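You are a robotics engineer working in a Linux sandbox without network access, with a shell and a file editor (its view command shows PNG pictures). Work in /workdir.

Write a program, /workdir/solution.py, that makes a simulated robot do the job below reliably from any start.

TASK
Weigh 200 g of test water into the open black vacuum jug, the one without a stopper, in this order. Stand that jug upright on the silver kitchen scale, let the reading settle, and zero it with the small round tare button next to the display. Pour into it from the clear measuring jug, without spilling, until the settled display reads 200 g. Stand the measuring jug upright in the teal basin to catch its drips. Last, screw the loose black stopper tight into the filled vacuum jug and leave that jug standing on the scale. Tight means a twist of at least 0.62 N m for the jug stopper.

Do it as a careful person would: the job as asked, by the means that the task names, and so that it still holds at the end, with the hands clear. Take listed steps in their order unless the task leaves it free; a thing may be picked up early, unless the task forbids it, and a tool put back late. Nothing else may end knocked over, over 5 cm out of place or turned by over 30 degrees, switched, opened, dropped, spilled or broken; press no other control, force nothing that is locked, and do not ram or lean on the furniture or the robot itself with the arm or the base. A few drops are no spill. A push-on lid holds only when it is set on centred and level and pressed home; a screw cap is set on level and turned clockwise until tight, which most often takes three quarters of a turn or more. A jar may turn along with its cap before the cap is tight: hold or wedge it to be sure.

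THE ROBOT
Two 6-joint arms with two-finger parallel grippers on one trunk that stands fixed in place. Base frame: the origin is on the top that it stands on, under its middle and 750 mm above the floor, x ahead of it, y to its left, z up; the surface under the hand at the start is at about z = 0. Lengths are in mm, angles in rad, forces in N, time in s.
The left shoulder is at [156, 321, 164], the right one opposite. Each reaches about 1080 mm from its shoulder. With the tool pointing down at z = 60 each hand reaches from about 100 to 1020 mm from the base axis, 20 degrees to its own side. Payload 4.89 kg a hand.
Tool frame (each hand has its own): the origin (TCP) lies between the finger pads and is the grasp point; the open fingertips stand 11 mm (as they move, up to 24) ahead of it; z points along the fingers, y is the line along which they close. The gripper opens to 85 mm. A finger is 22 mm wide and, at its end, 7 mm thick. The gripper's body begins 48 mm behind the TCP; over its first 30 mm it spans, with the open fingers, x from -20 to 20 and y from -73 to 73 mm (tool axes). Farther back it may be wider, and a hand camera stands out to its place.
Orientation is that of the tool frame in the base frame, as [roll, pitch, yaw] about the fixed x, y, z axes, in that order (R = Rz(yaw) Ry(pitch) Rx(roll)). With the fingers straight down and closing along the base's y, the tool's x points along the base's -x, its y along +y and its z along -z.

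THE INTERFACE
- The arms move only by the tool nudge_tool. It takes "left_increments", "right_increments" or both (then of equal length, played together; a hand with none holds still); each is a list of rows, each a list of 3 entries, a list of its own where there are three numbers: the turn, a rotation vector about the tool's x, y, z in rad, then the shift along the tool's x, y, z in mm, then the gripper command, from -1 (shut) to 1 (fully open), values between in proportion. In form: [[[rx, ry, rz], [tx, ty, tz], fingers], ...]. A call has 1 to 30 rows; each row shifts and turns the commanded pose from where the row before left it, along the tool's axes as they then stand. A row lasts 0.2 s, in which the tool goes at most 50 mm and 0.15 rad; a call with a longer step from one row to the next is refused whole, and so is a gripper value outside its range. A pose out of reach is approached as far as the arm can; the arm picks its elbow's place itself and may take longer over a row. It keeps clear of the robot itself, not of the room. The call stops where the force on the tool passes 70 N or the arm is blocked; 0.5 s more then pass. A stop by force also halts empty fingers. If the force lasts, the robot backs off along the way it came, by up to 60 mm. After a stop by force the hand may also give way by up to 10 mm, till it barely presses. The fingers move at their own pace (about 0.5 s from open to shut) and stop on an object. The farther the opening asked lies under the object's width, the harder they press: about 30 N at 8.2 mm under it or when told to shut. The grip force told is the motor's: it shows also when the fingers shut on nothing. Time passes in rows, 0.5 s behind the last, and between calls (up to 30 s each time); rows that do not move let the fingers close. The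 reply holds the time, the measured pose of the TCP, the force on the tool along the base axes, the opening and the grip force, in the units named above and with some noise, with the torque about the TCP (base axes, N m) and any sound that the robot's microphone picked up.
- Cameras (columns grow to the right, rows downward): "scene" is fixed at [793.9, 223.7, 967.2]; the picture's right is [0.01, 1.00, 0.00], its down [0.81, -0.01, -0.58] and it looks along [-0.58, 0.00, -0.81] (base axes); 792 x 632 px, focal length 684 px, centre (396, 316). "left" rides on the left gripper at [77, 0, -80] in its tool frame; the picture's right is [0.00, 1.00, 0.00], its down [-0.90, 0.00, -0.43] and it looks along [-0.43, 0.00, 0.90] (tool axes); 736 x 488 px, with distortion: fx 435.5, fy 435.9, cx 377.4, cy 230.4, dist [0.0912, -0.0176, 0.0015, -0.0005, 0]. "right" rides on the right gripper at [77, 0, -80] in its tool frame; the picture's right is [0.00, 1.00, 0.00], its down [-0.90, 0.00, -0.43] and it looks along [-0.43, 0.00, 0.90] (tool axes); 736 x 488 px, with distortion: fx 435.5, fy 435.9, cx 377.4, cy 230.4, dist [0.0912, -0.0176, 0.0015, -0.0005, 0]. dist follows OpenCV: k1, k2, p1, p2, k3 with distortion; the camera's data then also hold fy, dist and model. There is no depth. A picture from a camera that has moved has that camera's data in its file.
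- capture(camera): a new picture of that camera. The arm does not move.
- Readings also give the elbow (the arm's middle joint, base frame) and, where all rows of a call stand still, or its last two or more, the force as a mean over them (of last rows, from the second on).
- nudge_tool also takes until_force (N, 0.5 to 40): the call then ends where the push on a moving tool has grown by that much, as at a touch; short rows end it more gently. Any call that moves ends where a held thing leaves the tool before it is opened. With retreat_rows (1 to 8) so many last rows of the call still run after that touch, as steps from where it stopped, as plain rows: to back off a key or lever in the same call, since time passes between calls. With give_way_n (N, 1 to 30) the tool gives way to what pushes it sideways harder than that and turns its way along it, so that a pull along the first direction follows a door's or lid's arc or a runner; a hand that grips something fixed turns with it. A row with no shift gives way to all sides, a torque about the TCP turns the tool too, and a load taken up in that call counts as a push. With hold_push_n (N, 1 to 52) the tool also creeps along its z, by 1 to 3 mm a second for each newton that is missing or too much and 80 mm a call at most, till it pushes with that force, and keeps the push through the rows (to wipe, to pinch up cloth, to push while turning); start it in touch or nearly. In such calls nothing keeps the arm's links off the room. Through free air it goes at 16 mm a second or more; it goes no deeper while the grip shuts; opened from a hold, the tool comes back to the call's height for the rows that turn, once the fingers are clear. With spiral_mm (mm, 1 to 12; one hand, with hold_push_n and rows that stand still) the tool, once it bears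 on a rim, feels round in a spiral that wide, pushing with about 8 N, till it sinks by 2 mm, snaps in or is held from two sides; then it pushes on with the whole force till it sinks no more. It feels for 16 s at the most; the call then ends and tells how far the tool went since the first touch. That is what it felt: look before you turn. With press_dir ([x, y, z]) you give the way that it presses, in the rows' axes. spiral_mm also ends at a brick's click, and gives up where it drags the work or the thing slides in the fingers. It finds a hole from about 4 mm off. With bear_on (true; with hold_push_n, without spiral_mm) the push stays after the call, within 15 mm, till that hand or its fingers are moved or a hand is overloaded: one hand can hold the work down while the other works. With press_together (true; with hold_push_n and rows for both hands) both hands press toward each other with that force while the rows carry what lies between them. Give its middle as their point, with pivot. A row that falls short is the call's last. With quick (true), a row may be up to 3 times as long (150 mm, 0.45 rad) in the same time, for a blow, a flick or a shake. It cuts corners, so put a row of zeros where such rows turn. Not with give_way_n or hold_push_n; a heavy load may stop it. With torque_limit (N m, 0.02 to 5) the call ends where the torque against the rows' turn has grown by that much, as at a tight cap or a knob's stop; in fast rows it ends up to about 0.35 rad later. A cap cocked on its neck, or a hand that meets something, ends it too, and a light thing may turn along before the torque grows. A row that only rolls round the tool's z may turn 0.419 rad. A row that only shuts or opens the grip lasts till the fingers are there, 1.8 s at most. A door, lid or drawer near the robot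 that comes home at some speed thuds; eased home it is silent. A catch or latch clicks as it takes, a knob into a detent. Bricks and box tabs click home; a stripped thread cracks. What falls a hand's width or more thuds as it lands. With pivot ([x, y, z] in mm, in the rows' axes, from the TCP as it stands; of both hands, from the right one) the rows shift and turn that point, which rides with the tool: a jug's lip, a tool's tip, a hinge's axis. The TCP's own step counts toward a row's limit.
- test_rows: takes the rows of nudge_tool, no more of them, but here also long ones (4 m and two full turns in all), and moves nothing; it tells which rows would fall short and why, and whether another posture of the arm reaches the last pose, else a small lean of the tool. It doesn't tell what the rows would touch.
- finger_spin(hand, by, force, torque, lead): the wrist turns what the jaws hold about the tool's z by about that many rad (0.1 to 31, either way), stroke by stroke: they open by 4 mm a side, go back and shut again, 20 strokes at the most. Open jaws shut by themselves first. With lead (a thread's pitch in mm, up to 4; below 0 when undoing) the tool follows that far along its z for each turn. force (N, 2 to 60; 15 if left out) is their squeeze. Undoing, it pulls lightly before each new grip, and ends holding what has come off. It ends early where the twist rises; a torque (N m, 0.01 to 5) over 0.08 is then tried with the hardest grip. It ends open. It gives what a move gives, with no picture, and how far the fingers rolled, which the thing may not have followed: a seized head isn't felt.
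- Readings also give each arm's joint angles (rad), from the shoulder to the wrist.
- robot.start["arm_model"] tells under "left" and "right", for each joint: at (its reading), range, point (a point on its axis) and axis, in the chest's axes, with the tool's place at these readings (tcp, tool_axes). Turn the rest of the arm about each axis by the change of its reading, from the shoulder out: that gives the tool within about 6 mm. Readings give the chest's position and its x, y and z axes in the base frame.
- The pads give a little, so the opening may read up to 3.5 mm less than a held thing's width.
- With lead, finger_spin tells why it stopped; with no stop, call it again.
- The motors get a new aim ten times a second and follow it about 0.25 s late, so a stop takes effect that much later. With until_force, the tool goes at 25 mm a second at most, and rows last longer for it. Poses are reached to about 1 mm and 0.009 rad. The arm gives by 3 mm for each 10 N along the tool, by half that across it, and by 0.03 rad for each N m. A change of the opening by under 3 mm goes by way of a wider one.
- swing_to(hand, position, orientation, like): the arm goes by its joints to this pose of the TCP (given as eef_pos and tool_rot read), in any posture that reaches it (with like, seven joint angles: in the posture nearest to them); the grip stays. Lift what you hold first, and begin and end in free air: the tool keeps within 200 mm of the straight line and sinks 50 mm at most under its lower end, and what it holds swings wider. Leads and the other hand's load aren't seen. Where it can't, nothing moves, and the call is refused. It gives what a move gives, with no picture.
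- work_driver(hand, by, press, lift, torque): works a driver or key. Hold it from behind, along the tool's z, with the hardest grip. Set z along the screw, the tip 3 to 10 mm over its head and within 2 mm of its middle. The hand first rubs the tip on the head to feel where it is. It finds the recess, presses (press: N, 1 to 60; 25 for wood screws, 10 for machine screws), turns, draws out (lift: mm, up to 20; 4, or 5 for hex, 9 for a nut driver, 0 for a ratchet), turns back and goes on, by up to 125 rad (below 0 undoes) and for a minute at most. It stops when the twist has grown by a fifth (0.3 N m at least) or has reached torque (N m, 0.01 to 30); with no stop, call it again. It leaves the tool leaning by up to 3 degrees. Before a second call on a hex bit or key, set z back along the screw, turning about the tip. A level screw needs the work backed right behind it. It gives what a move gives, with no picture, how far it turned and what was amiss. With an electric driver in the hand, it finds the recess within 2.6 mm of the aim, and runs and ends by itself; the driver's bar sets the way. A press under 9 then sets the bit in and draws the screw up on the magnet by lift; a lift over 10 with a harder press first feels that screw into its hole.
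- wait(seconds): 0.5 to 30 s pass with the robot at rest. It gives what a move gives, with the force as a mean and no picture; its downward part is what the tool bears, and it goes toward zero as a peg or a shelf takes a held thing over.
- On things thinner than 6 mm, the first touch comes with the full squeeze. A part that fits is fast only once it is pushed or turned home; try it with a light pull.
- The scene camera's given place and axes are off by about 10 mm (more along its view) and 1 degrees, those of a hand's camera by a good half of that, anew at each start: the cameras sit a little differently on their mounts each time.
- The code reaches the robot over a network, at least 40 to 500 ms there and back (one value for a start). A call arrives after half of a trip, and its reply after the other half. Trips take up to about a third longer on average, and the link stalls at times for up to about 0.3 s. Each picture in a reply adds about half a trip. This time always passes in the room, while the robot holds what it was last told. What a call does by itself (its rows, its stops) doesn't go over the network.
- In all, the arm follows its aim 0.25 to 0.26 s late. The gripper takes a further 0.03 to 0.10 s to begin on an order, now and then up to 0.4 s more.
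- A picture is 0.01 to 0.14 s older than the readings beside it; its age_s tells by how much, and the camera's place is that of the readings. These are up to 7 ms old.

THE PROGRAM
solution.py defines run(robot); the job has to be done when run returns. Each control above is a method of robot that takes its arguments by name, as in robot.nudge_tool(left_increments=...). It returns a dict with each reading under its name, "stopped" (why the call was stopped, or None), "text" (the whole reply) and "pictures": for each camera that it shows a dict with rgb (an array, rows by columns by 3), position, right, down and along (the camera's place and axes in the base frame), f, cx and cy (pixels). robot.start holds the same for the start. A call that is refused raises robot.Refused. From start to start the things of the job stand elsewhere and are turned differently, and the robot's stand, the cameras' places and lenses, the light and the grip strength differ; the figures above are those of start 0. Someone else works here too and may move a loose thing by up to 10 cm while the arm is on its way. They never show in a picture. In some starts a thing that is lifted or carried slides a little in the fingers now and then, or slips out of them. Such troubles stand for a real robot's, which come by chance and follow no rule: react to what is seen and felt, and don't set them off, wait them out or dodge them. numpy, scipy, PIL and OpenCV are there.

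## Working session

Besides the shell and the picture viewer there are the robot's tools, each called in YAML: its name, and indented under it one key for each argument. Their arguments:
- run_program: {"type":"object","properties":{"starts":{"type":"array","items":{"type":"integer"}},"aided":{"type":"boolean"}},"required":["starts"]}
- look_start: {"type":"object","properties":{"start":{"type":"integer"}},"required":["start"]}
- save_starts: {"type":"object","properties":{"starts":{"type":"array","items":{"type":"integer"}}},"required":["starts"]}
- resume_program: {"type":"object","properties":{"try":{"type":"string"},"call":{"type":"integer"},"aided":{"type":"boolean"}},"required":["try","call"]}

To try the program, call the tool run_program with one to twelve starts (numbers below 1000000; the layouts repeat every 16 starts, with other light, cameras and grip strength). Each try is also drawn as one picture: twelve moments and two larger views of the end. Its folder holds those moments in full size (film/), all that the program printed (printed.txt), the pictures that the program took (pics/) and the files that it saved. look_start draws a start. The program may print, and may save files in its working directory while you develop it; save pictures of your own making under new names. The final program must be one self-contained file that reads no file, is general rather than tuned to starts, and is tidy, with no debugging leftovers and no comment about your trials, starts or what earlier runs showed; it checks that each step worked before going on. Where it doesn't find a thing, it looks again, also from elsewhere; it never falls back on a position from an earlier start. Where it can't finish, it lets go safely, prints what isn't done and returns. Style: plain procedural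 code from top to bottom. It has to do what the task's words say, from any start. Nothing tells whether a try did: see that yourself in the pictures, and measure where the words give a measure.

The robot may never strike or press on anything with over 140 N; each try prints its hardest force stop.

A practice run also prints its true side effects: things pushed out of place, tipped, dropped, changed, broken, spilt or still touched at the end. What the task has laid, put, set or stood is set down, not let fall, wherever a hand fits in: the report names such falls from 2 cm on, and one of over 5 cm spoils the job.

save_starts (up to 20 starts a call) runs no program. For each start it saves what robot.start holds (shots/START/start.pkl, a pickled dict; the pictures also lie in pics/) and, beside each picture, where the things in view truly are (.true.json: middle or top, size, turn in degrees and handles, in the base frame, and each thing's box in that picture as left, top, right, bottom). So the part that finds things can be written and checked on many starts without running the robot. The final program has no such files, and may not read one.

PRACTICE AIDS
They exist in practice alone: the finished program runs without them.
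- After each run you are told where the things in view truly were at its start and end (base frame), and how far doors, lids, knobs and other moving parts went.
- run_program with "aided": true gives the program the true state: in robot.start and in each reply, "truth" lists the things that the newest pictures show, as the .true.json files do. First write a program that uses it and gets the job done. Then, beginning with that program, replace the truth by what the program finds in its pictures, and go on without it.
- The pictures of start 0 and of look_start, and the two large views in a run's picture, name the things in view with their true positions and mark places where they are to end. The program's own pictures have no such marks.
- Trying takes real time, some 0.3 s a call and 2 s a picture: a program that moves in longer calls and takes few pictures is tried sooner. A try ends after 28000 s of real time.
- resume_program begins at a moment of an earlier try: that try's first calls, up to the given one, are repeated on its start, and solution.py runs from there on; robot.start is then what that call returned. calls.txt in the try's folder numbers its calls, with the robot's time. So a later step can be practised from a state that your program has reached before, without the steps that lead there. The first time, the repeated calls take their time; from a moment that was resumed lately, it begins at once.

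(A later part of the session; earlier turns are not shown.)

```bash
cd /workdir; cat src/b_vision.py | head -520
```

```text
# ---------------------------------------------------------------- cameras

def look(hand, settle=0.7):
    """A new picture of a hand's camera, taken once the arm has come to rest."""
    if settle:
        wait(settle)
    picture = bot.robot.capture(camera=hand)["pictures"][hand]
    lens = np.array([[picture["f"], 0, picture["cx"]], [0, picture.get("fy", picture["f"]), picture["cy"]], [0, 0, 1]])
    return SimpleNamespace(hand=hand, rgb=np.ascontiguousarray(picture["rgb"]), given=given_pose(picture), lens=lens,
                           distortion=np.array(picture.get("dist", np.zeros(5)), float), width=width(hand),
                           load=bot.load[hand], edges=None)


def tool_pose(shot):
    return compose(shot.given, inverse(bot.mount[shot.hand]))


def camera(shot):
    return compose(shot.given, bot.correction[shot.hand])


def project(shot, points):
    """Columns and rows at which points show in a picture, and whether they lie within it."""
    x, y, z = np.moveaxis(seen_from(camera(shot), points), -1, 0)
    x, y = x / np.maximum(z, 1), y / np.maximum(z, 1)
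    square = np.minimum(x * x + y * y, 2)
    k1, k2, p1, p2, k3 = shot.distortion
    stretch = 1 + square * (k1 + square * (k2 + square * k3))
    column = (x * stretch + 2 * p1 * x * y + p2 * (square + 2 * x * x)) * shot.lens[0, 0] + shot.lens[0, 2]
    row = (y * stretch + 2 * p2 * x * y + p1 * (square + 2 * y * y)) * shot.lens[1, 1] + shot.lens[1, 2]
    rows, columns = shot.rgb.shape[:2]
    return column, row, (z > 1) & (column > 2) & (row > 2) & (column < columns - 3) & (row < rows - 3)


def sample(shot, image, points):
    """What an image, the size of the picture, holds at a grid of points; zero outside."""
    column, row, inside = project(shot, points)
    return cv2.remap(image, np.where(inside, column, -9).astype(np.float32), row.astype(np.float32), cv2.INTER_LINEAR)


def bench_grid(step):
    x, y = np.meshgrid(np.arange(*BENCH[0], step), np.arange(*BENCH[1], step), indexing="ij")
    return np.stack([x, y, np.zeros(x.shape)], axis=-1)


def bare_bench(shot):
    """Where a picture shows the green of the bench."""
    red, green, blue = cv2.split(cv2.GaussianBlur(shot.rgb.astype(np.float32), (0, 0), 1.5))
    return ((green > 1.1 * red) & (green > 1.06 * blue) & (green > 25)).astype(np.float32)


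def bench_matches(shots, reach, step=1.25, half=18):
    """Pairs of places at which two pictures put the same patch of the bench's grain."""
    grid, plans = bench_grid(step), []
    for shot in shots:
        grey = np.log(cv2.cvtColor(shot.rgb, cv2.COLOR_RGB2GRAY).astype(np.float32) + 10)
        bare = cv2.erode(bare_bench(shot), np.ones((7, 7)))
        around = cv2.GaussianBlur(grey * bare, (0, 0), 5) / (cv2.GaussianBlur(bare, (0, 0), 5) + 1e-3)
        grain = np.clip(cv2.GaussianBlur(grey, (0, 0), 0.8) - around, -0.1, 0.1) * bare
        plans.append((sample(shot, grain, grid), cv2.blur(sample(shot, bare, grid), (2 * half + 1,) * 2) > 0.85))
    wide, matches = half + int(reach / step), []
    for a, b in combinations(range(len(shots)), 2):
        both = (plans[a][1] & plans[b][1])[wide:-wide:12, wide:-wide:12]
        for i, j in np.argwhere(both) * 12 + wide:
            likeness = cv2.matchTemplate(plans[b][0][i - wide:i + wide + 1, j - wide:j + wide + 1],
                                         plans[a][0][i - half:i + half + 1, j - half:j + half + 1], cv2.TM_CCOEFF_NORMED)
            _, best, _, (column, row) = cv2.minMaxLoc(likeness)
            if best > 0.6 and 0 < min(row, column) and max(row, column) < len(likeness) - 1:
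                lines = likeness[row - 1:row + 2, column], likeness[row, column - 1:column + 2]
                fine = [(line[0] - line[2]) / (2 * (line[0] - 2 * line[1] + line[2]) - 1e-9) for line in lines]
                matches.append((a, b, grid[i, j], grid[i, j] + np.r_[np.add((row, column), fine) - wide + half, 0] * step))
    return matches


def calibrate(hand, shots):
    """Find how the camera really sits on the hand: all its pictures must agree about the bench."""
    def on_bench(change, given, rays):
        position = given[0] + given[1] @ change[:3]
        rays = np.einsum("nij,nj->ni", given[1] @ turn(change[3:] / 500), rays)
        return position[:, :2] - rays[:, :2] * position[:, 2:] / rays[:, 2:]

    change = np.zeros(6)
    for reach, scatter in ((26, 1.0), (5, 0.3)):
        matches = bench_matches(shots, reach)
        if len(matches) < 30:
            raise Setback(f"the {hand} camera shows too little to be calibrated")
        ends = []
        for k in (0, 1):
            given = [np.array([shots[match[k]].given[part] for match in matches]) for part in (0, 1)]
            ends.append((given, np.array([seen_from(camera(shots[match[k]]), match[k + 2]) for match in matches])))
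        change = least_squares(lambda c: np.r_[(on_bench(c, *ends[0]) - on_bench(c, *ends[1])).ravel(), c * scatter / 10],
                               change, loss="cauchy", f_scale=scatter).x
        bot.correction[hand] = change[:3], turn(change[3:] / 500)


def looking(hand, eye, targets):
    """The tool's pose at which its camera is at the eye and has the targets in the middle of its view."""
    along = unit(sum(unit(target - eye) for target in targets))
    right = unit(np.cross(UP, along))
    return compose((eye, np.stack([right, np.cross(along, right), along], axis=1)), inverse(bot.mount[hand]))


def viewpoint(hand, target, distance, towards, pitch, also=()):
    """The tool's pose at which its camera sees the target along a heading, pitched down."""
    eye = target - distance * (heading(towards) * cos(pitch) - UP * sin(pitch))
    return looking(hand, eye, [target, *also])


# ---------------------------------------------------------------- finding things

def edge_field(rgb):
    """For each pixel, how clear an edge it lies on and which way that runs, as a complex number of twice its angle."""
    image = cv2.GaussianBlur(np.log(rgb.astype(np.float32) + 20), (0, 0), 0.9)
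    down, across = np.gradient(image, axis=(0, 1))
    field = blurred(((down - 1j * across) ** 2).sum(axis=2), 1.0)
    strength = np.sqrt(np.abs(field))
    strongest = cv2.blur(cv2.dilate(strength, np.ones((7, 7))), (5, 5))
    return field / (strength + 1e-6) / (strongest + 0.012)


def blurred(field, sigma):
    pair = np.ascontiguousarray(field, np.complex64).view(np.float32).reshape(*field.shape, 2)
    return cv2.GaussianBlur(pair, (0, 0), sigma).view(np.complex64)[..., 0]


def hidden_by_hand(shot):
    """Where the fingers, and a black thing between them, hide the view."""
    half, tip = shot.width / 2, fingertip(shot.width)
    boxes = [((-12, half - 1, -30), (12, half + 10, tip + 1)), ((-14, half + 1, -55), (15, half + 22, tip - 30)),
             ((-20, 0, -70), (20, 75, -42))]
    solids = [block(*box) * (1, side, 1) for box in boxes for side in (-1, 1)]
    if shot.load and shot.load.name != "measure":
        body = np.vstack([ring(radius + 2, height, 12) for radius, height in OUTLINE[shot.load.name]])
        solids.append(carried(shot.load.pose, body))
    mask = np.zeros(shot.rgb.shape[:2], np.uint8)
    for solid in solids:
        column, row, _ = project(shot, carried(tool_pose(shot), solid))
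        cv2.fillConvexPoly(mask, cv2.convexHull(np.c_[column, row].astype(np.int32)), 1)
    return mask > 0


def edges_along(shot, points, tangents, blur):
    """The edges at points of a picture, turned so that those along the tangents are real and positive.

    The blur is in mm at the points. Points out of view give NaN.
    """
    if shot.edges is None:
        shot.edges, shot.hidden = {0: edge_field(shot.rgb)}, hidden_by_hand(shot)
        shot.edges[0][shot.hidden] = 0
    level = int(round(blur * shot.lens[0, 0] / np.abs(camera(shot)[0][2] - points[..., 2]).mean()))
    if level not in shot.edges:
        shot.edges[level] = blurred(shot.edges[0], level)
    column, row, inside = project(shot, points)
    ahead = project(shot, points + tangents)
    way = ahead[0] - column + 1j * (ahead[1] - row)
    pair = cv2.remap(shot.edges[level][..., None].view(np.float32), np.atleast_2d(column).astype(np.float32),
                     np.atleast_2d(row).astype(np.float32), cv2.INTER_LINEAR)
    along = pair.view(np.complex64).reshape(way.shape) * np.conj(way / (np.abs(way) + 1e-9)) ** 2
    inside &= ~shot.hidden[np.where(inside, row, 0).astype(int), np.where(inside, column, 0).astype(int)]
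    return np.where(inside, along, np.nan)


def with_tangents(line):
    tangents = np.gradient(line, axis=0)
    return np.c_[line, tangents / np.linalg.norm(tangents, axis=1, keepdims=True)]


def rounded_box(middle, half_x, half_y, radius, step):
    corners = [np.add(middle, (x * (half_x - radius), y * (half_y - radius), 0)) + radius * heading(k * pi / 2 + a)
               for k, (x, y) in enumerate([(1, 1), (-1, 1), (-1, -1), (1, -1)]) for a in np.linspace(0, pi / 2, 5)]
    return along_line(corners + corners[:1], step)


@cache
def fixed_lines(name):
    """The edges that a thing shows from every side, as points with tangents."""
    lines = [ring(radius, height, min(radius / 4, 5)) for radius, height in RINGS[name]]
    if name == "scale":
        lines += [rounded_box(PLATE, *PLATE_HALVES, 17, 7), rounded_box(DISPLAY, *DISPLAY_HALVES, 0.5, 4)]
    if name == "jug":
        lines += [along_line([(-35, 16 * side, 198), (-46, 13.5 * side, 199), (-60, 6 * side, 200), (-60.5, 0, 200)], 2.5)
                  for side in (-1, 1)]
    if name == "measure":
        rim = lines[0]
        rim[:, :2] *= 1 + 0.185 * np.exp(-(np.arctan2(rim[:, 1:2], -rim[:, :1]) / 0.33) ** 2)
    return np.vstack([with_tangents(line) for line in lines])


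def outline(name, eye):
    """The edges that a thing shows to an eye, both in its own frame, as points with tangents."""
    lines = [fixed_lines(name)]
    if name in HANDLE:
        radius, height, spread, rise = with_tangents(along_line(OUTLINE[name], 6)).T
        bearing = (radius + spread / np.maximum(rise, 0.2) * (eye[2] - height)) / max(np.hypot(*eye[:2]), 1)
        for side in (-1, 1):
            angle = np.arctan2(eye[1], eye[0]) + side * np.arccos(np.clip(bearing, -1, 1))
            wall = np.stack([radius * cos(angle), radius * sin(angle), height, spread * cos(angle), spread * sin(angle), rise], axis=1)
            lines.append(wall[(np.abs(bearing) < 1) & (height < 180)])
        bar = with_tangents(np.insert(along_line(HANDLE[name], 3.5), 1, 0, axis=1))
        across = np.cross(bar[:, 3:], eye - bar[:, :3]) * HANDLE_HALVES[name]
        across *= HANDLE_HALVES[name] / np.linalg.norm(across, axis=1, keepdims=True)
        lines += [np.c_[bar[:, :3] + side * across, bar[:, 3:]] for side in (-1, 1)]
    lines = np.vstack(lines)
    if name == "jug":
        radius, height = along_line(OUTLINE[name], 12).T
        share = (height - lines[:, 2:3]) / (eye[2] - lines[:, 2:3])
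        rays = lines[:, None, :2] + share[..., None] * (eye[:2] - lines[:, None, :2])
        lines = lines[~((np.linalg.norm(rays, axis=2) < radius - 1) & (share > 0) & (lines[:, 2:3] < 197)).any(axis=1)]
    return lines


def edge_marks(shot, lines, pose, blur):
    """For each point of the lines that is in view, how well an edge of the picture runs along it, from 0 to 1."""
    along = edges_along(shot, carried(pose, lines[:, :3]), lines[:, 3:] @ pose[1].T, blur)
    along = along[np.isfinite(along)]
    return np.maximum(along.real, 0) ** 4 / (np.abs(along) + 1e-6) ** 3


def likeness(name, shots, pose, blur=0.0):
    """How well the pictures show the edges of a thing in this pose: in sum over what chance gives, and from 0 to 1."""
    outlines = [outline(name, seen_from(pose, camera(shot)[0])) for shot in shots]
    marks = np.concatenate([edge_marks(shot, lines, pose, blur) for shot, lines in zip(shots, outlines)])
    return (marks - (0.06 if blur else 0.12)).sum(), marks.sum() / max(len(marks), 0.5 * len(outlines[-1]))


def polish(score, pose, freedoms, blurs=(2.0, 0.0)):
    """The best scoring pose near the given one. The freedoms are shifts (0 to 2) and turns (3 to 5) in its own frame."""
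    def changed(amounts):
        twist = np.zeros(6)
        twist[freedoms] = amounts
        return compose(pose, (twist[:3], turn(twist[3:] / 80)))

    amounts = np.zeros(len(freedoms))
    for blur in blurs:
        simplex = amounts + np.vstack([np.zeros(len(freedoms)), np.eye(len(freedoms)) * (blur + 0.8)])
        options = {"initial_simplex": simplex, "xatol": 0.1 + blur / 5, "fatol": np.inf, "maxfev": 40 * len(freedoms)}
        amounts = minimize(lambda a: -score(changed(a), blur)[0], amounts, method="Nelder-Mead", options=options).x
    return changed(amounts)


def ring_peaks(name, shots, grid, count):
    """The places of a grid at which the pictures best show a thing's rings."""
    step, votes = grid[1, 0, 0] - grid[0, 0, 0], 0
    for radius, height in RINGS[name][:2]:
        views = np.array([edges_along(shot, grid + height * UP, heading(0), 0.6 * step) for shot in shots])
        plan = np.conj(np.nansum(views, axis=0)) / (np.isfinite(views).sum(axis=0) + 0.5)
        x, y = np.mgrid[-int(radius / step) - 2:int(radius / step) + 3, -int(radius / step) - 2:int(radius / step) + 3] * step
        band = np.maximum(0, 1 - np.abs(np.hypot(x, y) - radius) / step)
        votes = votes + fftconvolve(plan, -band / band.sum() * np.exp(-2j * np.arctan2(y, x)), mode="same").real
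    peaks = np.argwhere(votes == cv2.dilate(votes, np.ones((7, 7))))
    return [grid[i, j] for i, j in sorted(peaks, key=lambda peak: -votes[tuple(peak)])[:count]]


def best_place(name, shots, reach=None):
    """Where the pictures best show a thing, within reach of its last place or anywhere on the bench, and how well."""
    def rough(pose):
        return likeness(name, shots, pose, 3.0)[0]

    last = bot.places.get(name)
    if reach is None:
        spots = ring_peaks(name, shots, bench_grid(2.0), 24 if name == "scale" else 6)
    else:
        span = np.arange(-reach - RINGS[name][0][0], reach + RINGS[name][0][0], 2.0)
        grid = last[:3] + np.stack(np.meshgrid(span, span, [0.0], indexing="ij"), axis=-1)[:, :, 0]
        spots = [spot for spot in ring_peaks(name, shots, grid, 8) if np.linalg.norm(spot - last[:3]) < reach][:4]
    if name not in (*HANDLE, "scale"):
        angles, freedoms = [0.0], [0, 1]
    elif reach is not None and reach <= NEARBY:
        angles, freedoms = last[3] + radians([-12, -6, 0, 6, 12]), [0, 1, 5]
    else:
        angles, freedoms = np.linspace(-pi, pi, 60, endpoint=False), [0, 1, 5]
    guesses = [max((frame(np.r_[spot, angle]) for angle in angles), key=rough) for spot in spots]
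    guesses = sorted(guesses, key=rough, reverse=True)[:3] + ([] if reach is None else [frame(last)])
    fits = [polish(partial(likeness, name, shots), guess, freedoms) for guess in guesses]
    best = max(fits, key=lambda pose: likeness(name, shots, pose)[0])
    return place_of(best), likeness(name, shots, best)[1]


def locate(name, shots, reach=None):
    """Take a thing's place from pictures. Tells whether they show it."""
    place, quality = best_place(name, shots, reach)
    seen = quality >= GOOD_FIT[name] * (0.85 if reach == NEARBY else 1)
    if seen:
        bot.places[name] = place
    return seen


def overview(hand, skew=0):
    """Pictures of a hand's half of the bench."""
    shots = []
    for target, towards, pitch in OVERVIEWS[hand]:
        if try_travel(hand, viewpoint(hand, (*target, 0), 560, radians(towards + skew), radians(pitch))):
            shots.append(look(hand))
    return shots


def find(hand, name, sides=(0, 50, -50, 90, 130)):
    """Fix a thing's place from two sides. If it is not about where it was, search the bench for it."""
    height, distance = SIGHT[name]
    for search in (False, True):
        if search and not locate(name, overview(hand, 25)):
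            break
        shots = []
        for side in sides:
            target = on_thing(bot.places[name], PAN if name == "scale" else height * UP)
            if try_travel(hand, viewpoint(hand, target, distance, radians(side), radians(66))):
                shots.append(look(hand))
                if len(shots) > 1 and locate(name, shots[-2:], FAR):
                    return bot.places[name]
        if len(shots) == 1 and locate(name, shots, FAR):
            return bot.places[name]
    raise Setback(f"the {WORDS[name]} is not to be seen")


def confirm(hand, name, tolerance=6.0):
    """Check from where the hand is that a thing still stands at its place, and refine that."""
    before = bot.places[name]
    if not locate(name, [look(hand)], NEARBY):
        raise Setback(f"the {WORDS[name]} is no longer where it was")
    change = bot.places[name] - before
    if np.linalg.norm(change[:2]) > tolerance or abs(wrap(change[3])) > radians(1.5 * tolerance):
        raise Setback(f"the {WORDS[name]} has been moved")
    return bot.places[name]


@cache
def tick_pattern():
    """A patch of the measuring jug's wall, and where the red ticks lie on it."""
    height, angle = np.mgrid[60:130:0.5, -120:-91:0.5]
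    radius = np.interp(height, *np.transpose(OUTLINE["measure"])[::-1])
    ink = sum((np.abs(height - z) < 0.8) & (first < angle) & (angle < last) for z, first, last in TICKS)
    return np.stack([radius * cos(radians(angle)), radius * sin(radians(angle)), height], axis=-1), ink[5:-5].astype(np.float32)


def load_likeness(name, shot, pose, blur=0.0):
    """Like likeness, for a thing in the fingers. The water distorts the measuring jug's foot: its rim and ticks tell."""
    if name != "measure":
        return likeness(name, [shot], pose, blur)
    rim = np.vstack([with_tangents(ring(radius, MEASURE_LIP[2], 2)) for radius in MEASURE_RIM])
    wall, ink = tick_pattern()
    red, green, _ = cv2.split(np.log(sample(shot, shot.rgb, carried(pose, wall)) + np.float32(20)))
    redness = red - green
    ridges = np.clip(redness[5:-5] - np.maximum(redness[:-10], redness[10:]), 0, 0.12)
    ticks = cv2.matchTemplate(*(cv2.GaussianBlur(image, (0, 0), 0.7 + blur) for image in (ridges, ink)), cv2.TM_CCOEFF_NORMED)
    score = ticks[0, 0] + edge_marks(shot, rim, pose, blur / 2).sum() / (0.55 * len(rim))
    return score, score / 2


def check_load(hand, settle=0.7):
    """See how the load lies in the fingers, in which it may have slid. Tells by how far that has changed."""
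    load, shot = bot.load[hand], look(hand, settle)
    shot.load = None
    tool = tool_pose(shot)

    def score(slide, blur=0.0):
        return load_likeness(load.name, shot, compose(compose(tool, slide), load.pose), blur)

    slides = [(np.array([x, 0.0, z]), turn([0, angle, 0])) for x in (0, -4, 4, -8, 8) for z in (0, -4, 4, 8)
              for angle in (0, -0.05, 0.05, -0.1, 0.1, -0.16, 0.16)]
    slides = slides[:1] + sorted(slides, key=lambda slide: -score(slide, 3.0)[0])[:3]
    best = max((polish(score, slide, [0, 1, 2, 4]) for slide in slides), key=score)
    if DEBUG: bot.q = score(best)[1], score(slides[0])[1], best
    if score(best)[1] < GOOD_HOLD[load.name]:
        raise Setback(f"the {WORDS[load.name]} does not lie in the fingers as it should")
    points = carried(load.pose, surface(load.name, 20))
    change = np.linalg.norm(carried(best, points) - points, axis=1).max()
    if change > SLIDE_NOTICED:
        load.pose = compose(best, load.pose)
    return change


# ---------------------------------------------------------------- the display

@cache
def glyphs():
    ink = np.array([[" .+#".index(mark) for mark in row] for row in TYPE], np.float32)
    return np.hsplit(cv2.GaussianBlur(cv2.resize(ink, None, fx=3, fy=3), (0, 0), 1.0), 11)


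def read_display(shot):
    """The grams that the display shows in a picture, or None if they cannot be read."""
    grey = -cv2.cvtColor(shot.rgb, cv2.COLOR_RGB2GRAY).astype(np.float32)
    for count, pitch in ((3, 11.0), (2, 11.85), (1, 11.85)):
        middles = [k - (count + 0.6) / 2 for k in range(count)] + [(count + 0.5) / 2]
        marks = []
        for middle in middles:
            down, right = np.mgrid[-30:31, -22.5:23] * pitch / 30
            points = DISPLAY + np.stack([2 - down, -right - middle * pitch, 0 * down], axis=-1)
            cell = sample(shot, grey, on_thing(bot.places["scale"], points))
            marks.append([cv2.dilate(cv2.matchTemplate(cell, glyph, cv2.TM_CCOEFF_NORMED), np.ones((3, 3))) for glyph in glyphs()])
        marks = np.array(marks).reshape(count + 1, 11, -1)
        marks = marks[:, :, (marks[:-1, :10].max(axis=1).sum(axis=0) + marks[-1, 10]).argmax()]
        ranked = np.sort(marks[:-1, :10], axis=1)
        if DEBUG: bot.ocr.append((count, ranked[:, -1].min(), marks[-1, 10], (ranked[:, -1] - ranked[:, -2]).min()))
        if min(ranked[:, -1].min(), marks[-1, 10]) > 0.65 and (ranked[:, -1] - ranked[:, -2]).min() > 0.025:
            return int("".join(map(str, marks[:-1, :10].argmax(axis=1))))
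    return None


def grams_shown():
    """Read the display with the left camera, which has to face it."""
    for _ in range(3):
        shot = look("left", 0)
        grams = read_display(shot)
        if grams is None and locate("scale", [shot], FAR):
            grams = read_display(shot)
        if grams is not None:
            return grams
        wait(0.5)
    raise Setback("the display cannot be read")


def settled_grams():
    """The reading once it has stood still for two seconds."""
    readings = [grams_shown()]
    while len(readings) < 3 or len(set(readings[-3:])) > 1:
        if len(readings) > 12:
            return int(np.median(readings[-5:]))
        wait(0.8)
        readings.append(grams_shown())
    return readings[-1]


def face_display(other=None):
    """Bring the left camera to where it sees the display past the jug, and the jug's mouth as well."""
    scale, room, mouth = bot.places["scale"], obstacles(), on_thing(bot.places["jug"], JUG_TOP * UP)
    options = [viewpoint("left", on_thing(scale, DISPLAY), distance, scale[3] + radians(towards), radians(pitch), [mouth])
               for distance in (370, 410, 450) for towards, pitch in
               [(-60, 65), (-75, 60), (-45, 68), (-85, 55), (-30, 72), (-60, 75), (0, 75), (-90, 75)]]
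    travel("left", roomiest(options, lambda pose: room_at("left", [pose], room, other=other)))
    if not locate("scale", [look("left")], FAR):
        raise Setback("the scale is not in sight")
```

```bash
cd /workdir; cat src/c_job.py
```

```text
# ---------------------------------------------------------------- taking and setting down

def load_at(name, grasp, place):
    """A thing as the load of a hand that grasps it at its place."""
    return SimpleNamespace(name=name, pose=compose(inverse(grasp), frame(place)))


def holding(load, pose):
    """The tool's pose that brings its load into a pose."""
    return compose(pose, inverse(load.pose))


def close_in(hand, pose):
    """The last stretch towards a thing, on which nothing may be touched."""
    if feel(hand, pose, 6, 8):
        raise Setback(f"the {hand} fingers met something on their way")
    trim(hand, pose)


def grip(hand, name, narrowest, widest):
    if not narrowest < set_fingers(hand, SHUT) < widest:
        raise Setback(f"the fingers did not get hold of the {WORDS[name]}")


def release(hand, distance=70.0):
    """Open the fingers and draw them back."""
    bot.load[hand] = None
    set_fingers(hand, OPEN if width(hand) > 40 else HANDLE_OPENING)
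    move(hand, backed_off(bot.aim[hand], distance), speed=25)


def set_down(hand, place, slack=14.0):
    """Lower the load from over its place until that bears it, and let go if this is within the slack of its height."""
    load = bot.load[hand]
    goal = holding(load, frame(place))
    trim(hand, raised(goal, max(compose(bot.aim[hand], load.pose)[0][2] - place[2], 12)))
    if not feel(hand, raised(goal, 10), 5.5, 8):
        feel(hand, raised(goal, -18), 5.5, 2)
    if abs(measured(hand)[0][2] - goal[0][2]) > slack:
        move(hand, raised(bot.aim[hand], 20), speed=10)
        raise Setback(f"the {WORDS[load.name]} did not come to stand where it should")
    bot.places[load.name] = place
    release(hand)


def clear_hands():
    """Put back whatever the hands carry, let go and withdraw."""
    for hand in sorted(REST, key=lambda hand: bool(bot.load[hand])):
        try:
            wait(0.5)
            bot.aim[hand], load = measured(hand), bot.load[hand]
            if load and width(hand) > 5:
                above = raised(holding(load, frame(bot.places[load.name])), 35)
                if np.linalg.norm(above[0][:2] - bot.aim[hand][0][:2]) > 15:
                    travel(hand, above, least=-15.0, **CARRYING)
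                if load.name in GOOD_HOLD:
                    with suppress(Setback):
                        check_load(hand)
                set_down(hand, bot.places[load.name], np.inf)
            elif bot.aim[hand][0][2] < 260:
                release(hand)
            bot.load[hand] = None
            set_fingers(hand, OPEN)
            travel(hand, (REST[hand], tool_axes(pi)), least=-15.0)
        except (Setback, bot.robot.Refused) as trouble:
            print(f"The {hand} hand could not withdraw: {trouble}.")


# ---------------------------------------------------------------- finding everything

def survey():
    """Look the bench over with both hands, calibrate their cameras on it and find the things."""
    for hand in REST:
        get_ready(hand)
    shots = []
    for skew in (0, 25):
        for hand in ("right", "left"):
            shots += overview(hand, skew)
            rest(hand)
            calibrate(hand, [shot for shot in shots if shot.hand == hand])
        missing = [name for name in WORDS if not locate(name, shots) and name != "stack"]
        if not missing:
            return
    raise Setback(f"the {WORDS[missing[0]]} is not to be seen")


# ---------------------------------------------------------------- the vacuum jug onto the scale

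def jug_grips():
    """Poses, in the jug's frame, that take it by the collar with the fingers clear of spout and handle."""
    collar = (JUG_TOP + 0.5) * UP
    yield from ((collar, tool_axes(side)) for side in (pi, 0.0))
    for lean, skew, end in product(radians([12, 20]), radians([0, -35, 35]), (pi, 0.0)):
        yield from ((collar, tool_axes(side + skew, lean, end + skew)) for side in (pi, 0.0))


def jug_way(grasp, load, goal, lift, aside, laps, turn_first):
    """A way that carries the jug low over the bench to above its goal."""
    first, last = (raised(pose, lift - compose(pose, load.pose)[0][2]) for pose in (grasp, holding(load, frame(goal))))
    across = np.cross(UP, last[0] - first[0]) / max(np.linalg.norm(last[0] - first[0]), 1.0)
    middle = [((first[0] + last[0]) / 2 + aside * across, (first, last)[turn_first][1])] if turn_first is not None else []
    return route([first, *middle, last], laps, speed=25)


def plan_jug_move(hand, jug, goal):
    """The grip on the jug, the goal for it and the kind of way there that leave most room."""
    room, carry_room = obstacles(["jug"]), obstacles(["jug", "scale"])
    points = on_thing(jug, surface("jug"))
    body = cKDTree(points[points[:, 2] < jug[2] + 180])

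    def room_for(relative, place):
        reach = [raised(compose(frame(place), relative), height) for height in (50, 25, 0)]
        return min(room_at(hand, reach, room), room_at(hand, reach, body) + 8 if place is jug else np.inf)

    def rate(plan):
        relative, end, kind, fixed = plan
        grasp = compose(frame(jug), relative)
        load = load_at("jug", grasp, jug)
        return min(fixed, room_at(hand, jug_way(grasp, load, end, *kind)[::2], carry_room, load))

    goals = [goal + (0, 0, 0, angle) for angle in radians([0, -12, 12])]
    ends = [(relative, end, min(room_for(relative, jug), room_for(relative, end))) for relative in jug_grips() for end in goals]
    ends = sorted(ends, key=lambda entry: -min(entry[2], 15))[:12]
    kinds = [(lift, aside, laps, turn_first) for lift in (PAN[2] + 12, 75) for laps in (0, 1)
             for aside, turn_first in [(0, None), *product((0, 60, -60, 110, -110), (0, 1))]]
    return roomiest(((relative, end, kind, fixed) for kind in kinds for relative, end, fixed in ends), rate,
                    min(12.0, ends[0][2]))[:3]


def jug_goal():
    """The middle of the pan, a little away from the tare button, with the handle pointing ahead."""
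    return np.r_[on_thing(bot.places["scale"], PAN + (5, 3, 0)), 0.0]


def stands_on_pan():
    off = bot.places["jug"] - jug_goal()
    return abs(off[2]) < 1 and np.linalg.norm(off[:2]) < 14 and abs(wrap(off[3])) < radians(22)


def stand_jug_on_scale():
    hand = "left"
    set_fingers(hand, OPEN)
    find(hand, "scale")
    jug = find(hand, "jug")
    if stands_on_pan():
        return
    watched = try_travel("right", looking("right", WATCH, [on_thing(bot.places["scale"], PAN)]))
    relative, goal, kind = plan_jug_move(hand, jug, jug_goal())
    travel(hand, raised(compose(frame(jug), relative), 50))
    jug = confirm(hand, "jug")
    grasp = compose(frame(jug), relative)
    trim(hand, raised(grasp, 50))
    close_in(hand, grasp)
    grip(hand, "jug", 75, 82)
    bot.load[hand] = load_at("jug", grasp, jug)
    way = jug_way(grasp, bot.load[hand], goal, *kind)
    move(hand, way[0], speed=12)
    if weight(hand) < 2:
        raise Setback("the vacuum jug did not come up")
    go(hand, way)
    if watched:
        confirm("right", "scale", 8)
    set_down(hand, goal)
    confirm(hand, "jug", 10)
    if not stands_on_pan():
        raise Setback("the vacuum jug does not stand in the middle of the scale")


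# ---------------------------------------------------------------- the tare button

def tare_press(away, lean, lean_to, skew):
    """The pose in which the shut fingers just touch the button, leaning away from the jug."""
    tip = on_thing(bot.places["scale"], BUTTON) - 5.5 * heading(away + lean_to)
    return backed_off((tip, tool_axes(away + skew, lean, away + lean_to)), fingertip(SHUT))


def tare_approach(press):
    """Down past the jug, and the last stretch along the fingers."""
    return [raised(backed_off(press, 40), height) for height in (190, 150, 110, 70, 35, 0)] + [press]


def zero_scale():
    hand = "left"
    rest("right")
    face_display()
    if not bot.tare_pressed and settled_grams() < 100:
        raise Setback("the scale does not bear the vacuum jug")
    set_fingers(hand, SHUT)
    away = np.arctan2(*(bot.places["scale"] - bot.places["jug"])[1::-1])
    room = obstacles(["scale"])
    options = list(product(radians([12, 9, 15]), radians([0, 25, 50, 75, -20]), radians([-20, 0, 20, -40])))
    manner = roomiest(options, lambda option: room_at(hand, tare_approach(tare_press(away, *option)), room))
    above, *_, near, _ = tare_approach(tare_press(away, *manner))
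    travel(hand, above)
    move(hand, near, speed=30)
    confirm(hand, "scale")
    press = tare_press(away, *manner)
    trim(hand, backed_off(press, 40))
    close_in(hand, backed_off(press, 8))
    wait(1.5)
    bot.tare_pressed = True
    feel(hand, backed_off(press, -8), 5, 1.5)
    go(hand, route([bot.aim[hand], near, above], speed=30))
    set_fingers(hand, OPEN)
    face_display()
    if settled_grams() != 0:
        raise Setback("the display does not show zero")


# ---------------------------------------------------------------- pouring

def measure_grasp(measure):
    """The pads on the handle's top bar and the fingertips against the wall, which keeps the jug from sagging."""
    return on_thing(measure, (77, 0, 122)), tool_axes(measure[3] + pi, radians(35), measure[3])


def measure_pinch(measure):
    """The pads on the handle's top bar and the wrist over the jug, so that the arm hardly moves as the jug turns."""
    return on_thing(measure, (86, 0, 133)), tool_axes(measure[3] + pi, radians(20), measure[3] + pi)


def find_measure():
    facing = np.degrees(bot.places["measure"][3]) + 180
    sides = (facing + side for side in (-110, -60, 0, 60, 110, 180))
    return find("right", "measure", sorted(sides, key=lambda side: -cos(radians(side))))


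def turn_measure():
    """If the arm has no room behind the handle, slide the measuring jug round where it stands."""
    hand = "right"
    measure, room = bot.places["measure"], obstacles(["measure"])

    def arc(start, angle):
        shares = (1 - cos(np.linspace(0, pi, int(abs(angle) / 0.035) + 2))) / 2
        return [raised(measure_pinch(start + (0, 0, 0, share * angle)), 1) for share in shares]

    def rate(angle):
        grasp = measure_grasp(measure + (0, 0, 0, angle))
        return min(room_at(hand, [backed_off(grasp, 75), grasp, raised(grasp, 130)], room),
                   room_at(hand, arc(measure, angle)[::4], room, load_at("measure", measure_pinch(measure), measure))
                   if angle else np.inf)

    angle = roomiest(radians([0, 30, -30, 50, -50, 70, -70, 90, -90, 110, -110]), rate, 12)
    if angle:
        travel(hand, raised(measure_pinch(measure), 90))
        measure = confirm(hand, "measure")
        trim(hand, raised(measure_pinch(measure), 40))
        close_in(hand, measure_pinch(measure))
        grip(hand, "measure", 18, 25)
        go(hand, arc(measure, angle))
        bot.places["measure"] = measure + (0, 0, 0, angle)
        release(hand)


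def take_measure():
    hand = "right"
    travel(hand, backed_off(measure_grasp(bot.places["measure"]), 75))
    grasp = measure_grasp(confirm(hand, "measure"))
    trim(hand, backed_off(grasp, 75))
    close_in(hand, backed_off(grasp, 12))
    measure = confirm(hand, "measure", 4)
    grasp = measure_grasp(measure)
    set_fingers(hand, 30)
    move(hand, (grasp[0] - 3 * heading(measure[3]), grasp[1]), speed=4)
    grip(hand, "measure", 18, 25)
    bot.load[hand] = load_at("measure", grasp, measure)
    move(hand, raised(bot.aim[hand], 18), speed=5)
    if weight(hand) < 1.5:
        raise Setback("the measuring jug did not come up")
    if check_load(hand) > 20:
        raise Setback("the measuring jug hangs askew in the fingers")


def pouring_pose(load, towards, tilt):
    """The tool's pose for a tilt of the measuring jug, in degrees. The lip comes over the mouth before water can flow."""
    ahead = np.interp(tilt, [0, 25, 45], [-100, -52, 4])
    above = np.interp(tilt, [0, 45, 52, 60, 70], [75, 42, 30, 22, 16])
    lip = bot.places["jug"][:3] + (JUG_TOP + above) * UP + ahead * heading(towards)
    rotation = turn(heading(towards + pi / 2) * radians(tilt)) @ turn(UP * (towards + pi))
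    return holding(load, (lip - rotation @ MEASURE_LIP, rotation))


def tip(towards, start, end, degrees_a_row):
    """Ease the measuring jug from one tilt to another."""
    shares = (1 - cos(np.linspace(0, pi, int(1.6 * abs(end - start) / degrees_a_row) + 2)[1:])) / 2
    bot.tilt = end
    go("right", [pouring_pose(bot.load["right"], towards, start + share * (end - start)) for share in shares])


def re_aim(towards):
    """If the measuring jug has slid in the fingers, bring its lip back over the mouth. Tells whether it had."""
    slid = check_load("right", 0) > SLIDE_NOTICED
    if slid:
        bot.tilt = max(DRY_TILT, bot.tilt - 4)
        move("right", pouring_pose(bot.load["right"], towards, bot.tilt), speed=6, spin_speed=0.03)
    return slid


def flow_until_slow(grams):
    """Watch the display until the water has nearly stopped, or the target is all but reached."""
    for _ in range(8):
        wait(0.6)
        before, grams = grams, grams_shown()
        missing = TARGET_GRAMS - grams
        if missing <= 1 or grams - before <= missing / 10:
            break
    return grams


def dose(towards, grams):
    """Tip further in steps that shrink with what is missing, and tip back when the display is at the target."""
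    for _ in range(80):
        missing = TARGET_GRAMS - grams
        if missing <= 1:
            flowing = bot.tilt
            tip(towards, flowing, flowing - 3, 0.8)
            grams = settled_grams()
            if grams >= TARGET_GRAMS - 1:
                return grams
            tip(towards, bot.tilt, flowing - 0.3, 0.25)
        elif bot.tilt > 85:
            break
        elif not re_aim(towards):
            tip(towards, bot.tilt, bot.tilt + np.clip(0.6 * missing / GRAMS_A_DEGREE, 0.07, 2.5), 0.6)
        grams = flow_until_slow(grams)
    raise Setback(f"the display does not rise above {grams} g")


def pour():
    hand = "right"
    rest("left")
    set_fingers(hand, HANDLE_OPENING)
    find_measure()
    turn_measure()
    measure, tilts = bot.places["measure"], np.arange(READY_TILT, 76, 5)
    load, room = load_at("measure", measure_grasp(measure), measure), obstacles(["measure"])
    towards = roomiest(radians([90, 105, 75, 120, 60]),
                       lambda a: room_at(hand, [pouring_pose(load, a, tilt) for tilt in tilts], room, load, NOTHING), 10)
    face_display(np.vstack([taken_up(hand, [pouring_pose(load, towards, tilt) for tilt in tilts[::3]], load),
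                            taken_up(hand, [raised(measure_grasp(measure), height) for height in (0, 130)])]))
    grams = settled_grams()
    if grams >= TARGET_GRAMS - 1:
        return
    take_measure()
    move(hand, raised(bot.aim[hand], 130), speed=20)
    travel(hand, pouring_pose(bot.load[hand], towards, READY_TILT), **CARRYING)
    check_load(hand)
    confirm("left", "scale")
    confirm("left", "jug")
    trim(hand, pouring_pose(bot.load[hand], towards, READY_TILT))
    try:
        tip(towards, READY_TILT, DRY_TILT, 2.6)
        trim(hand, bot.aim[hand])
        grams = dose(towards, grams)
    finally:
        if width(hand) > 5:
            tip(towards, bot.tilt, min(bot.tilt, DRY_TILT), 2.0)
            tip(towards, bot.tilt, READY_TILT, 2.6)
    if grams > TARGET_GRAMS + 1:
        print(f"The display reads {grams} g, more than was asked.")


# ---------------------------------------------------------------- the measuring jug into the basin

def place_in_basin(angle):
    return np.r_[bot.places["basin"][:3] + BASIN_FLOOR * UP - 12 * heading(angle), angle]


def stand_measure_in_basin():
    hand = "right"
    if not bot.load[hand]:
        find(hand, "basin")
        if np.linalg.norm((find_measure() - bot.places["basin"])[:2]) < 30:
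            return
        set_fingers(hand, HANDLE_OPENING)
        turn_measure()
        take_measure()
        move(hand, raised(bot.aim[hand], 80), speed=20)
    load, room = bot.load[hand], obstacles(["basin"])
    for _ in range(TRIES):
        basin = bot.places["basin"]
        angle = roomiest(radians([-90, -70, -110, -50, -130, -30]), lambda a: room_at(
            hand, [raised(holding(load, frame(place_in_basin(a))), height) for height in (70, 35, 0)], room))
        travel(hand, raised(holding(load, frame(place_in_basin(angle))), 70), **CARRYING)
        if not locate("basin", [look(hand)], FAR):
            raise Setback("the basin is no longer where it was")
        if np.linalg.norm(bot.places["basin"] - basin) < 8:
            break
    check_load(hand, 0)
    set_down(hand, place_in_basin(angle))
    measure = confirm(hand, "measure", 12)
    if np.linalg.norm((measure - bot.places["basin"])[:2]) > 30:
        raise Setback("the measuring jug does not stand in the basin")


# ---------------------------------------------------------------- the stopper

def stopper_grasp(place):
    """The grasp on the stopper's rim, with the camera on the side to which the place is headed."""
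    return place[:3] + STOPPER_GRIP * UP, tool_axes(place[3])


def in_mouth(side, depth):
    """The stopper's place when it is so deep in the jug's mouth."""
    return np.r_[bot.places["jug"][:3] + (JUG_TOP - depth) * UP, side]


def stopper_depth(hand):
    return bot.places["jug"][2] + JUG_TOP - compose(measured(hand), bot.load[hand].pose)[0][2]


def take_stopper():
    hand = "right"
    stopper = find(hand, "stopper", (0, 50, -50, 90, -90))
    room = obstacles(["stopper"])
    side = roomiest(radians([180, 210, 150, 240, 120, 270, 90, 60, 300]), lambda a: room_at(
        hand, [raised(stopper_grasp(np.r_[stopper[:3], a]), height) for height in (240, 180, 120, 60, 30, 0)], room))
    travel(hand, raised(stopper_grasp(np.r_[stopper[:3], side]), 240))
    move(hand, raised(bot.aim[hand], -190))
    stopper = np.r_[confirm(hand, "stopper")[:3], side]
    grasp = stopper_grasp(stopper)
    trim(hand, raised(grasp, 50))
    close_in(hand, grasp)
    grip(hand, "stopper", 67, 74)
    bot.places["stopper"], bot.load[hand] = stopper, load_at("stopper", grasp, stopper)
    move(hand, raised(grasp, 15), speed=8)
    if check_load(hand) > 6:
        raise Setback("the stopper lies askew in the fingers")
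    move(hand, raised(grasp, 240), speed=30)


def insert_stopper():
    """Set the stopper level into the mouth, down onto the thread."""
    hand = "right"
    set_fingers(hand, OPEN)
    rest("left", taken_up(hand, [stopper_grasp(in_mouth(radians(270), depth)) for depth in (0, -90)]))
    find(hand, "jug", (90, 130, 45, 0, 180))
    take_stopper()
    load, room = bot.load[hand], obstacles(["jug"])

    def at_depth(side, depth):
        return holding(load, frame(in_mouth(side, depth)))

    side = roomiest(radians([270, 240, 300, 210, 180]), lambda a: room_at(hand, [at_depth(a, -50), at_depth(a, 12)], room))
    travel(hand, at_depth(side, -50))
    for _ in range(TRIES):
        confirm(hand, "jug")
        if check_load(hand, 0) > 6:
            raise Setback("the stopper has slid in the fingers")
        move(hand, at_depth(side, -6), speed=15)
        trim(hand, at_depth(side, -6), 0.5)
        if feel(hand, at_depth(side, 20), 6, 1.5) and stopper_depth(hand) > 7:
            bot.places["stopper"] = in_mouth(side, stopper_depth(hand))
            release(hand, 50)
            return
        move(hand, at_depth(side, -50), speed=15)
    raise Setback("the stopper does not go into the mouth")


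def hold_handle(other):
    """The right hand keeps the vacuum jug from turning."""
    hand = "right"
    jug, room = bot.places["jug"], obstacles(["jug"])
    options = [(on_thing(jug, (95, 0, 152)), tool_axes(jug[3], radians(lean), jug[3])) for lean in (40, 46, 34, 52)]
    grasp = roomiest(options, lambda pose: room_at(hand, [backed_off(pose, d) for d in (70, 35, 0)], room, other=other))
    travel(hand, backed_off(grasp, 70))
    set_fingers(hand, HANDLE_OPENING)
    trim(hand, backed_off(grasp, 70))
    close_in(hand, grasp)
    grip(hand, "jug", 12, 30)


def twist():
    """The torque with which the stopper resists being turned clockwise."""
    return float(reading("left", "torque")[2])


def screw_stroke(angle):
    """Turn the stopper clockwise under a light push. Tells whether it has come tight."""
    hand, tight = "left", False
    for _ in range(int(angle / 0.64)):
        position, rotation = bot.aim[hand]
        axis = compose(bot.aim[hand], bot.load[hand].pose)[0]
        poses = [(axis + spin @ (position - axis), spin @ rotation) for spin in (turn(-0.064 * k * UP) for k in range(1, 11))]
        why = follow(hand, poses, hold_push_n=SCREW_PUSH, torque_limit=max(0.1, FINAL_TORQUE - max(twist(), 0)))
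        if why and "torque" not in why:
            raise Setback(f"the stopper could not be turned ({why})")
        tight = bool(why) or twist() > FINAL_TORQUE - 0.1
        if tight:
            break
    return tight


def screw_stopper_tight():
    hand = "left"
    set_fingers(hand, OPEN)
    room, last = obstacles(["jug", "stopper"]), bot.places["jug"][3] + radians(60)
    depth = in_mouth(0, 0)[2] - bot.places["stopper"][2]

    def stroke(first):
        return [stopper_grasp(in_mouth(side, depth)) for side in np.linspace(first, last, 12)]

    first = roomiest(last + radians([230, 195, 160, 120]), lambda a: room_at(hand, stroke(a), room, other=NOTHING), 10)
    rest("right")
    travel(hand, raised(stopper_grasp(in_mouth(first, depth)), 50))
    hold_handle(taken_up(hand, stroke(first)))
    confirm(hand, "jug")
    for _ in range(5):
        close_in(hand, stopper_grasp(in_mouth(first, depth)))
        grip(hand, "stopper", 67, 74)
        bot.load[hand] = load_at("stopper", bot.aim[hand], in_mouth(first, depth))
        try:
            tight = screw_stroke(first - last)
            depth = stopper_depth(hand)
        finally:
            bot.places["stopper"] = in_mouth(first, depth)
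            move(hand, raised(bot.aim[hand], 0.3 * SCREW_PUSH))
            release(hand, 20)
        if tight:
            break
        side = place_of(bot.aim[hand])[3]
        go(hand, [(bot.aim[hand][0], tool_axes(a)) for a in np.linspace(first - (first - side) % (2 * pi), first, 30)])
    else:
        raise Setback("the stopper does not come tight")
    if depth < 13:
        raise Setback("the stopper is stuck before it is home")
    release("right")
    move(hand, raised(bot.aim[hand], 60))
    rest("right")
    confirm(hand, "jug", 10)
    move(hand, raised(bot.aim[hand], 120))


# ---------------------------------------------------------------- the job

STEPS = [
    ("find the things", survey),
    ("stand the vacuum jug on the scale", stand_jug_on_scale),
    ("zero the scale", zero_scale),
    (f"pour {TARGET_GRAMS} g of water", pour),
    ("stand the measuring jug in the basin", stand_measure_in_basin),
    ("set the stopper into the vacuum jug", insert_stopper),
    ("screw the stopper tight", screw_stopper_tight),
]


def run(robot):
    connect(robot)
    for number, (words, step) in enumerate(STEPS):
        for _ in range(TRIES):
            try:
                step()
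                break
            except (Setback, robot.Refused) as trouble:
                print(f"Trying to {words}: {trouble}.")
                clear_hands()
        else:
            print("Not done: " + "; ".join(words for words, _ in STEPS[number:]) + ".")
            return
    print("The job is done.")
```

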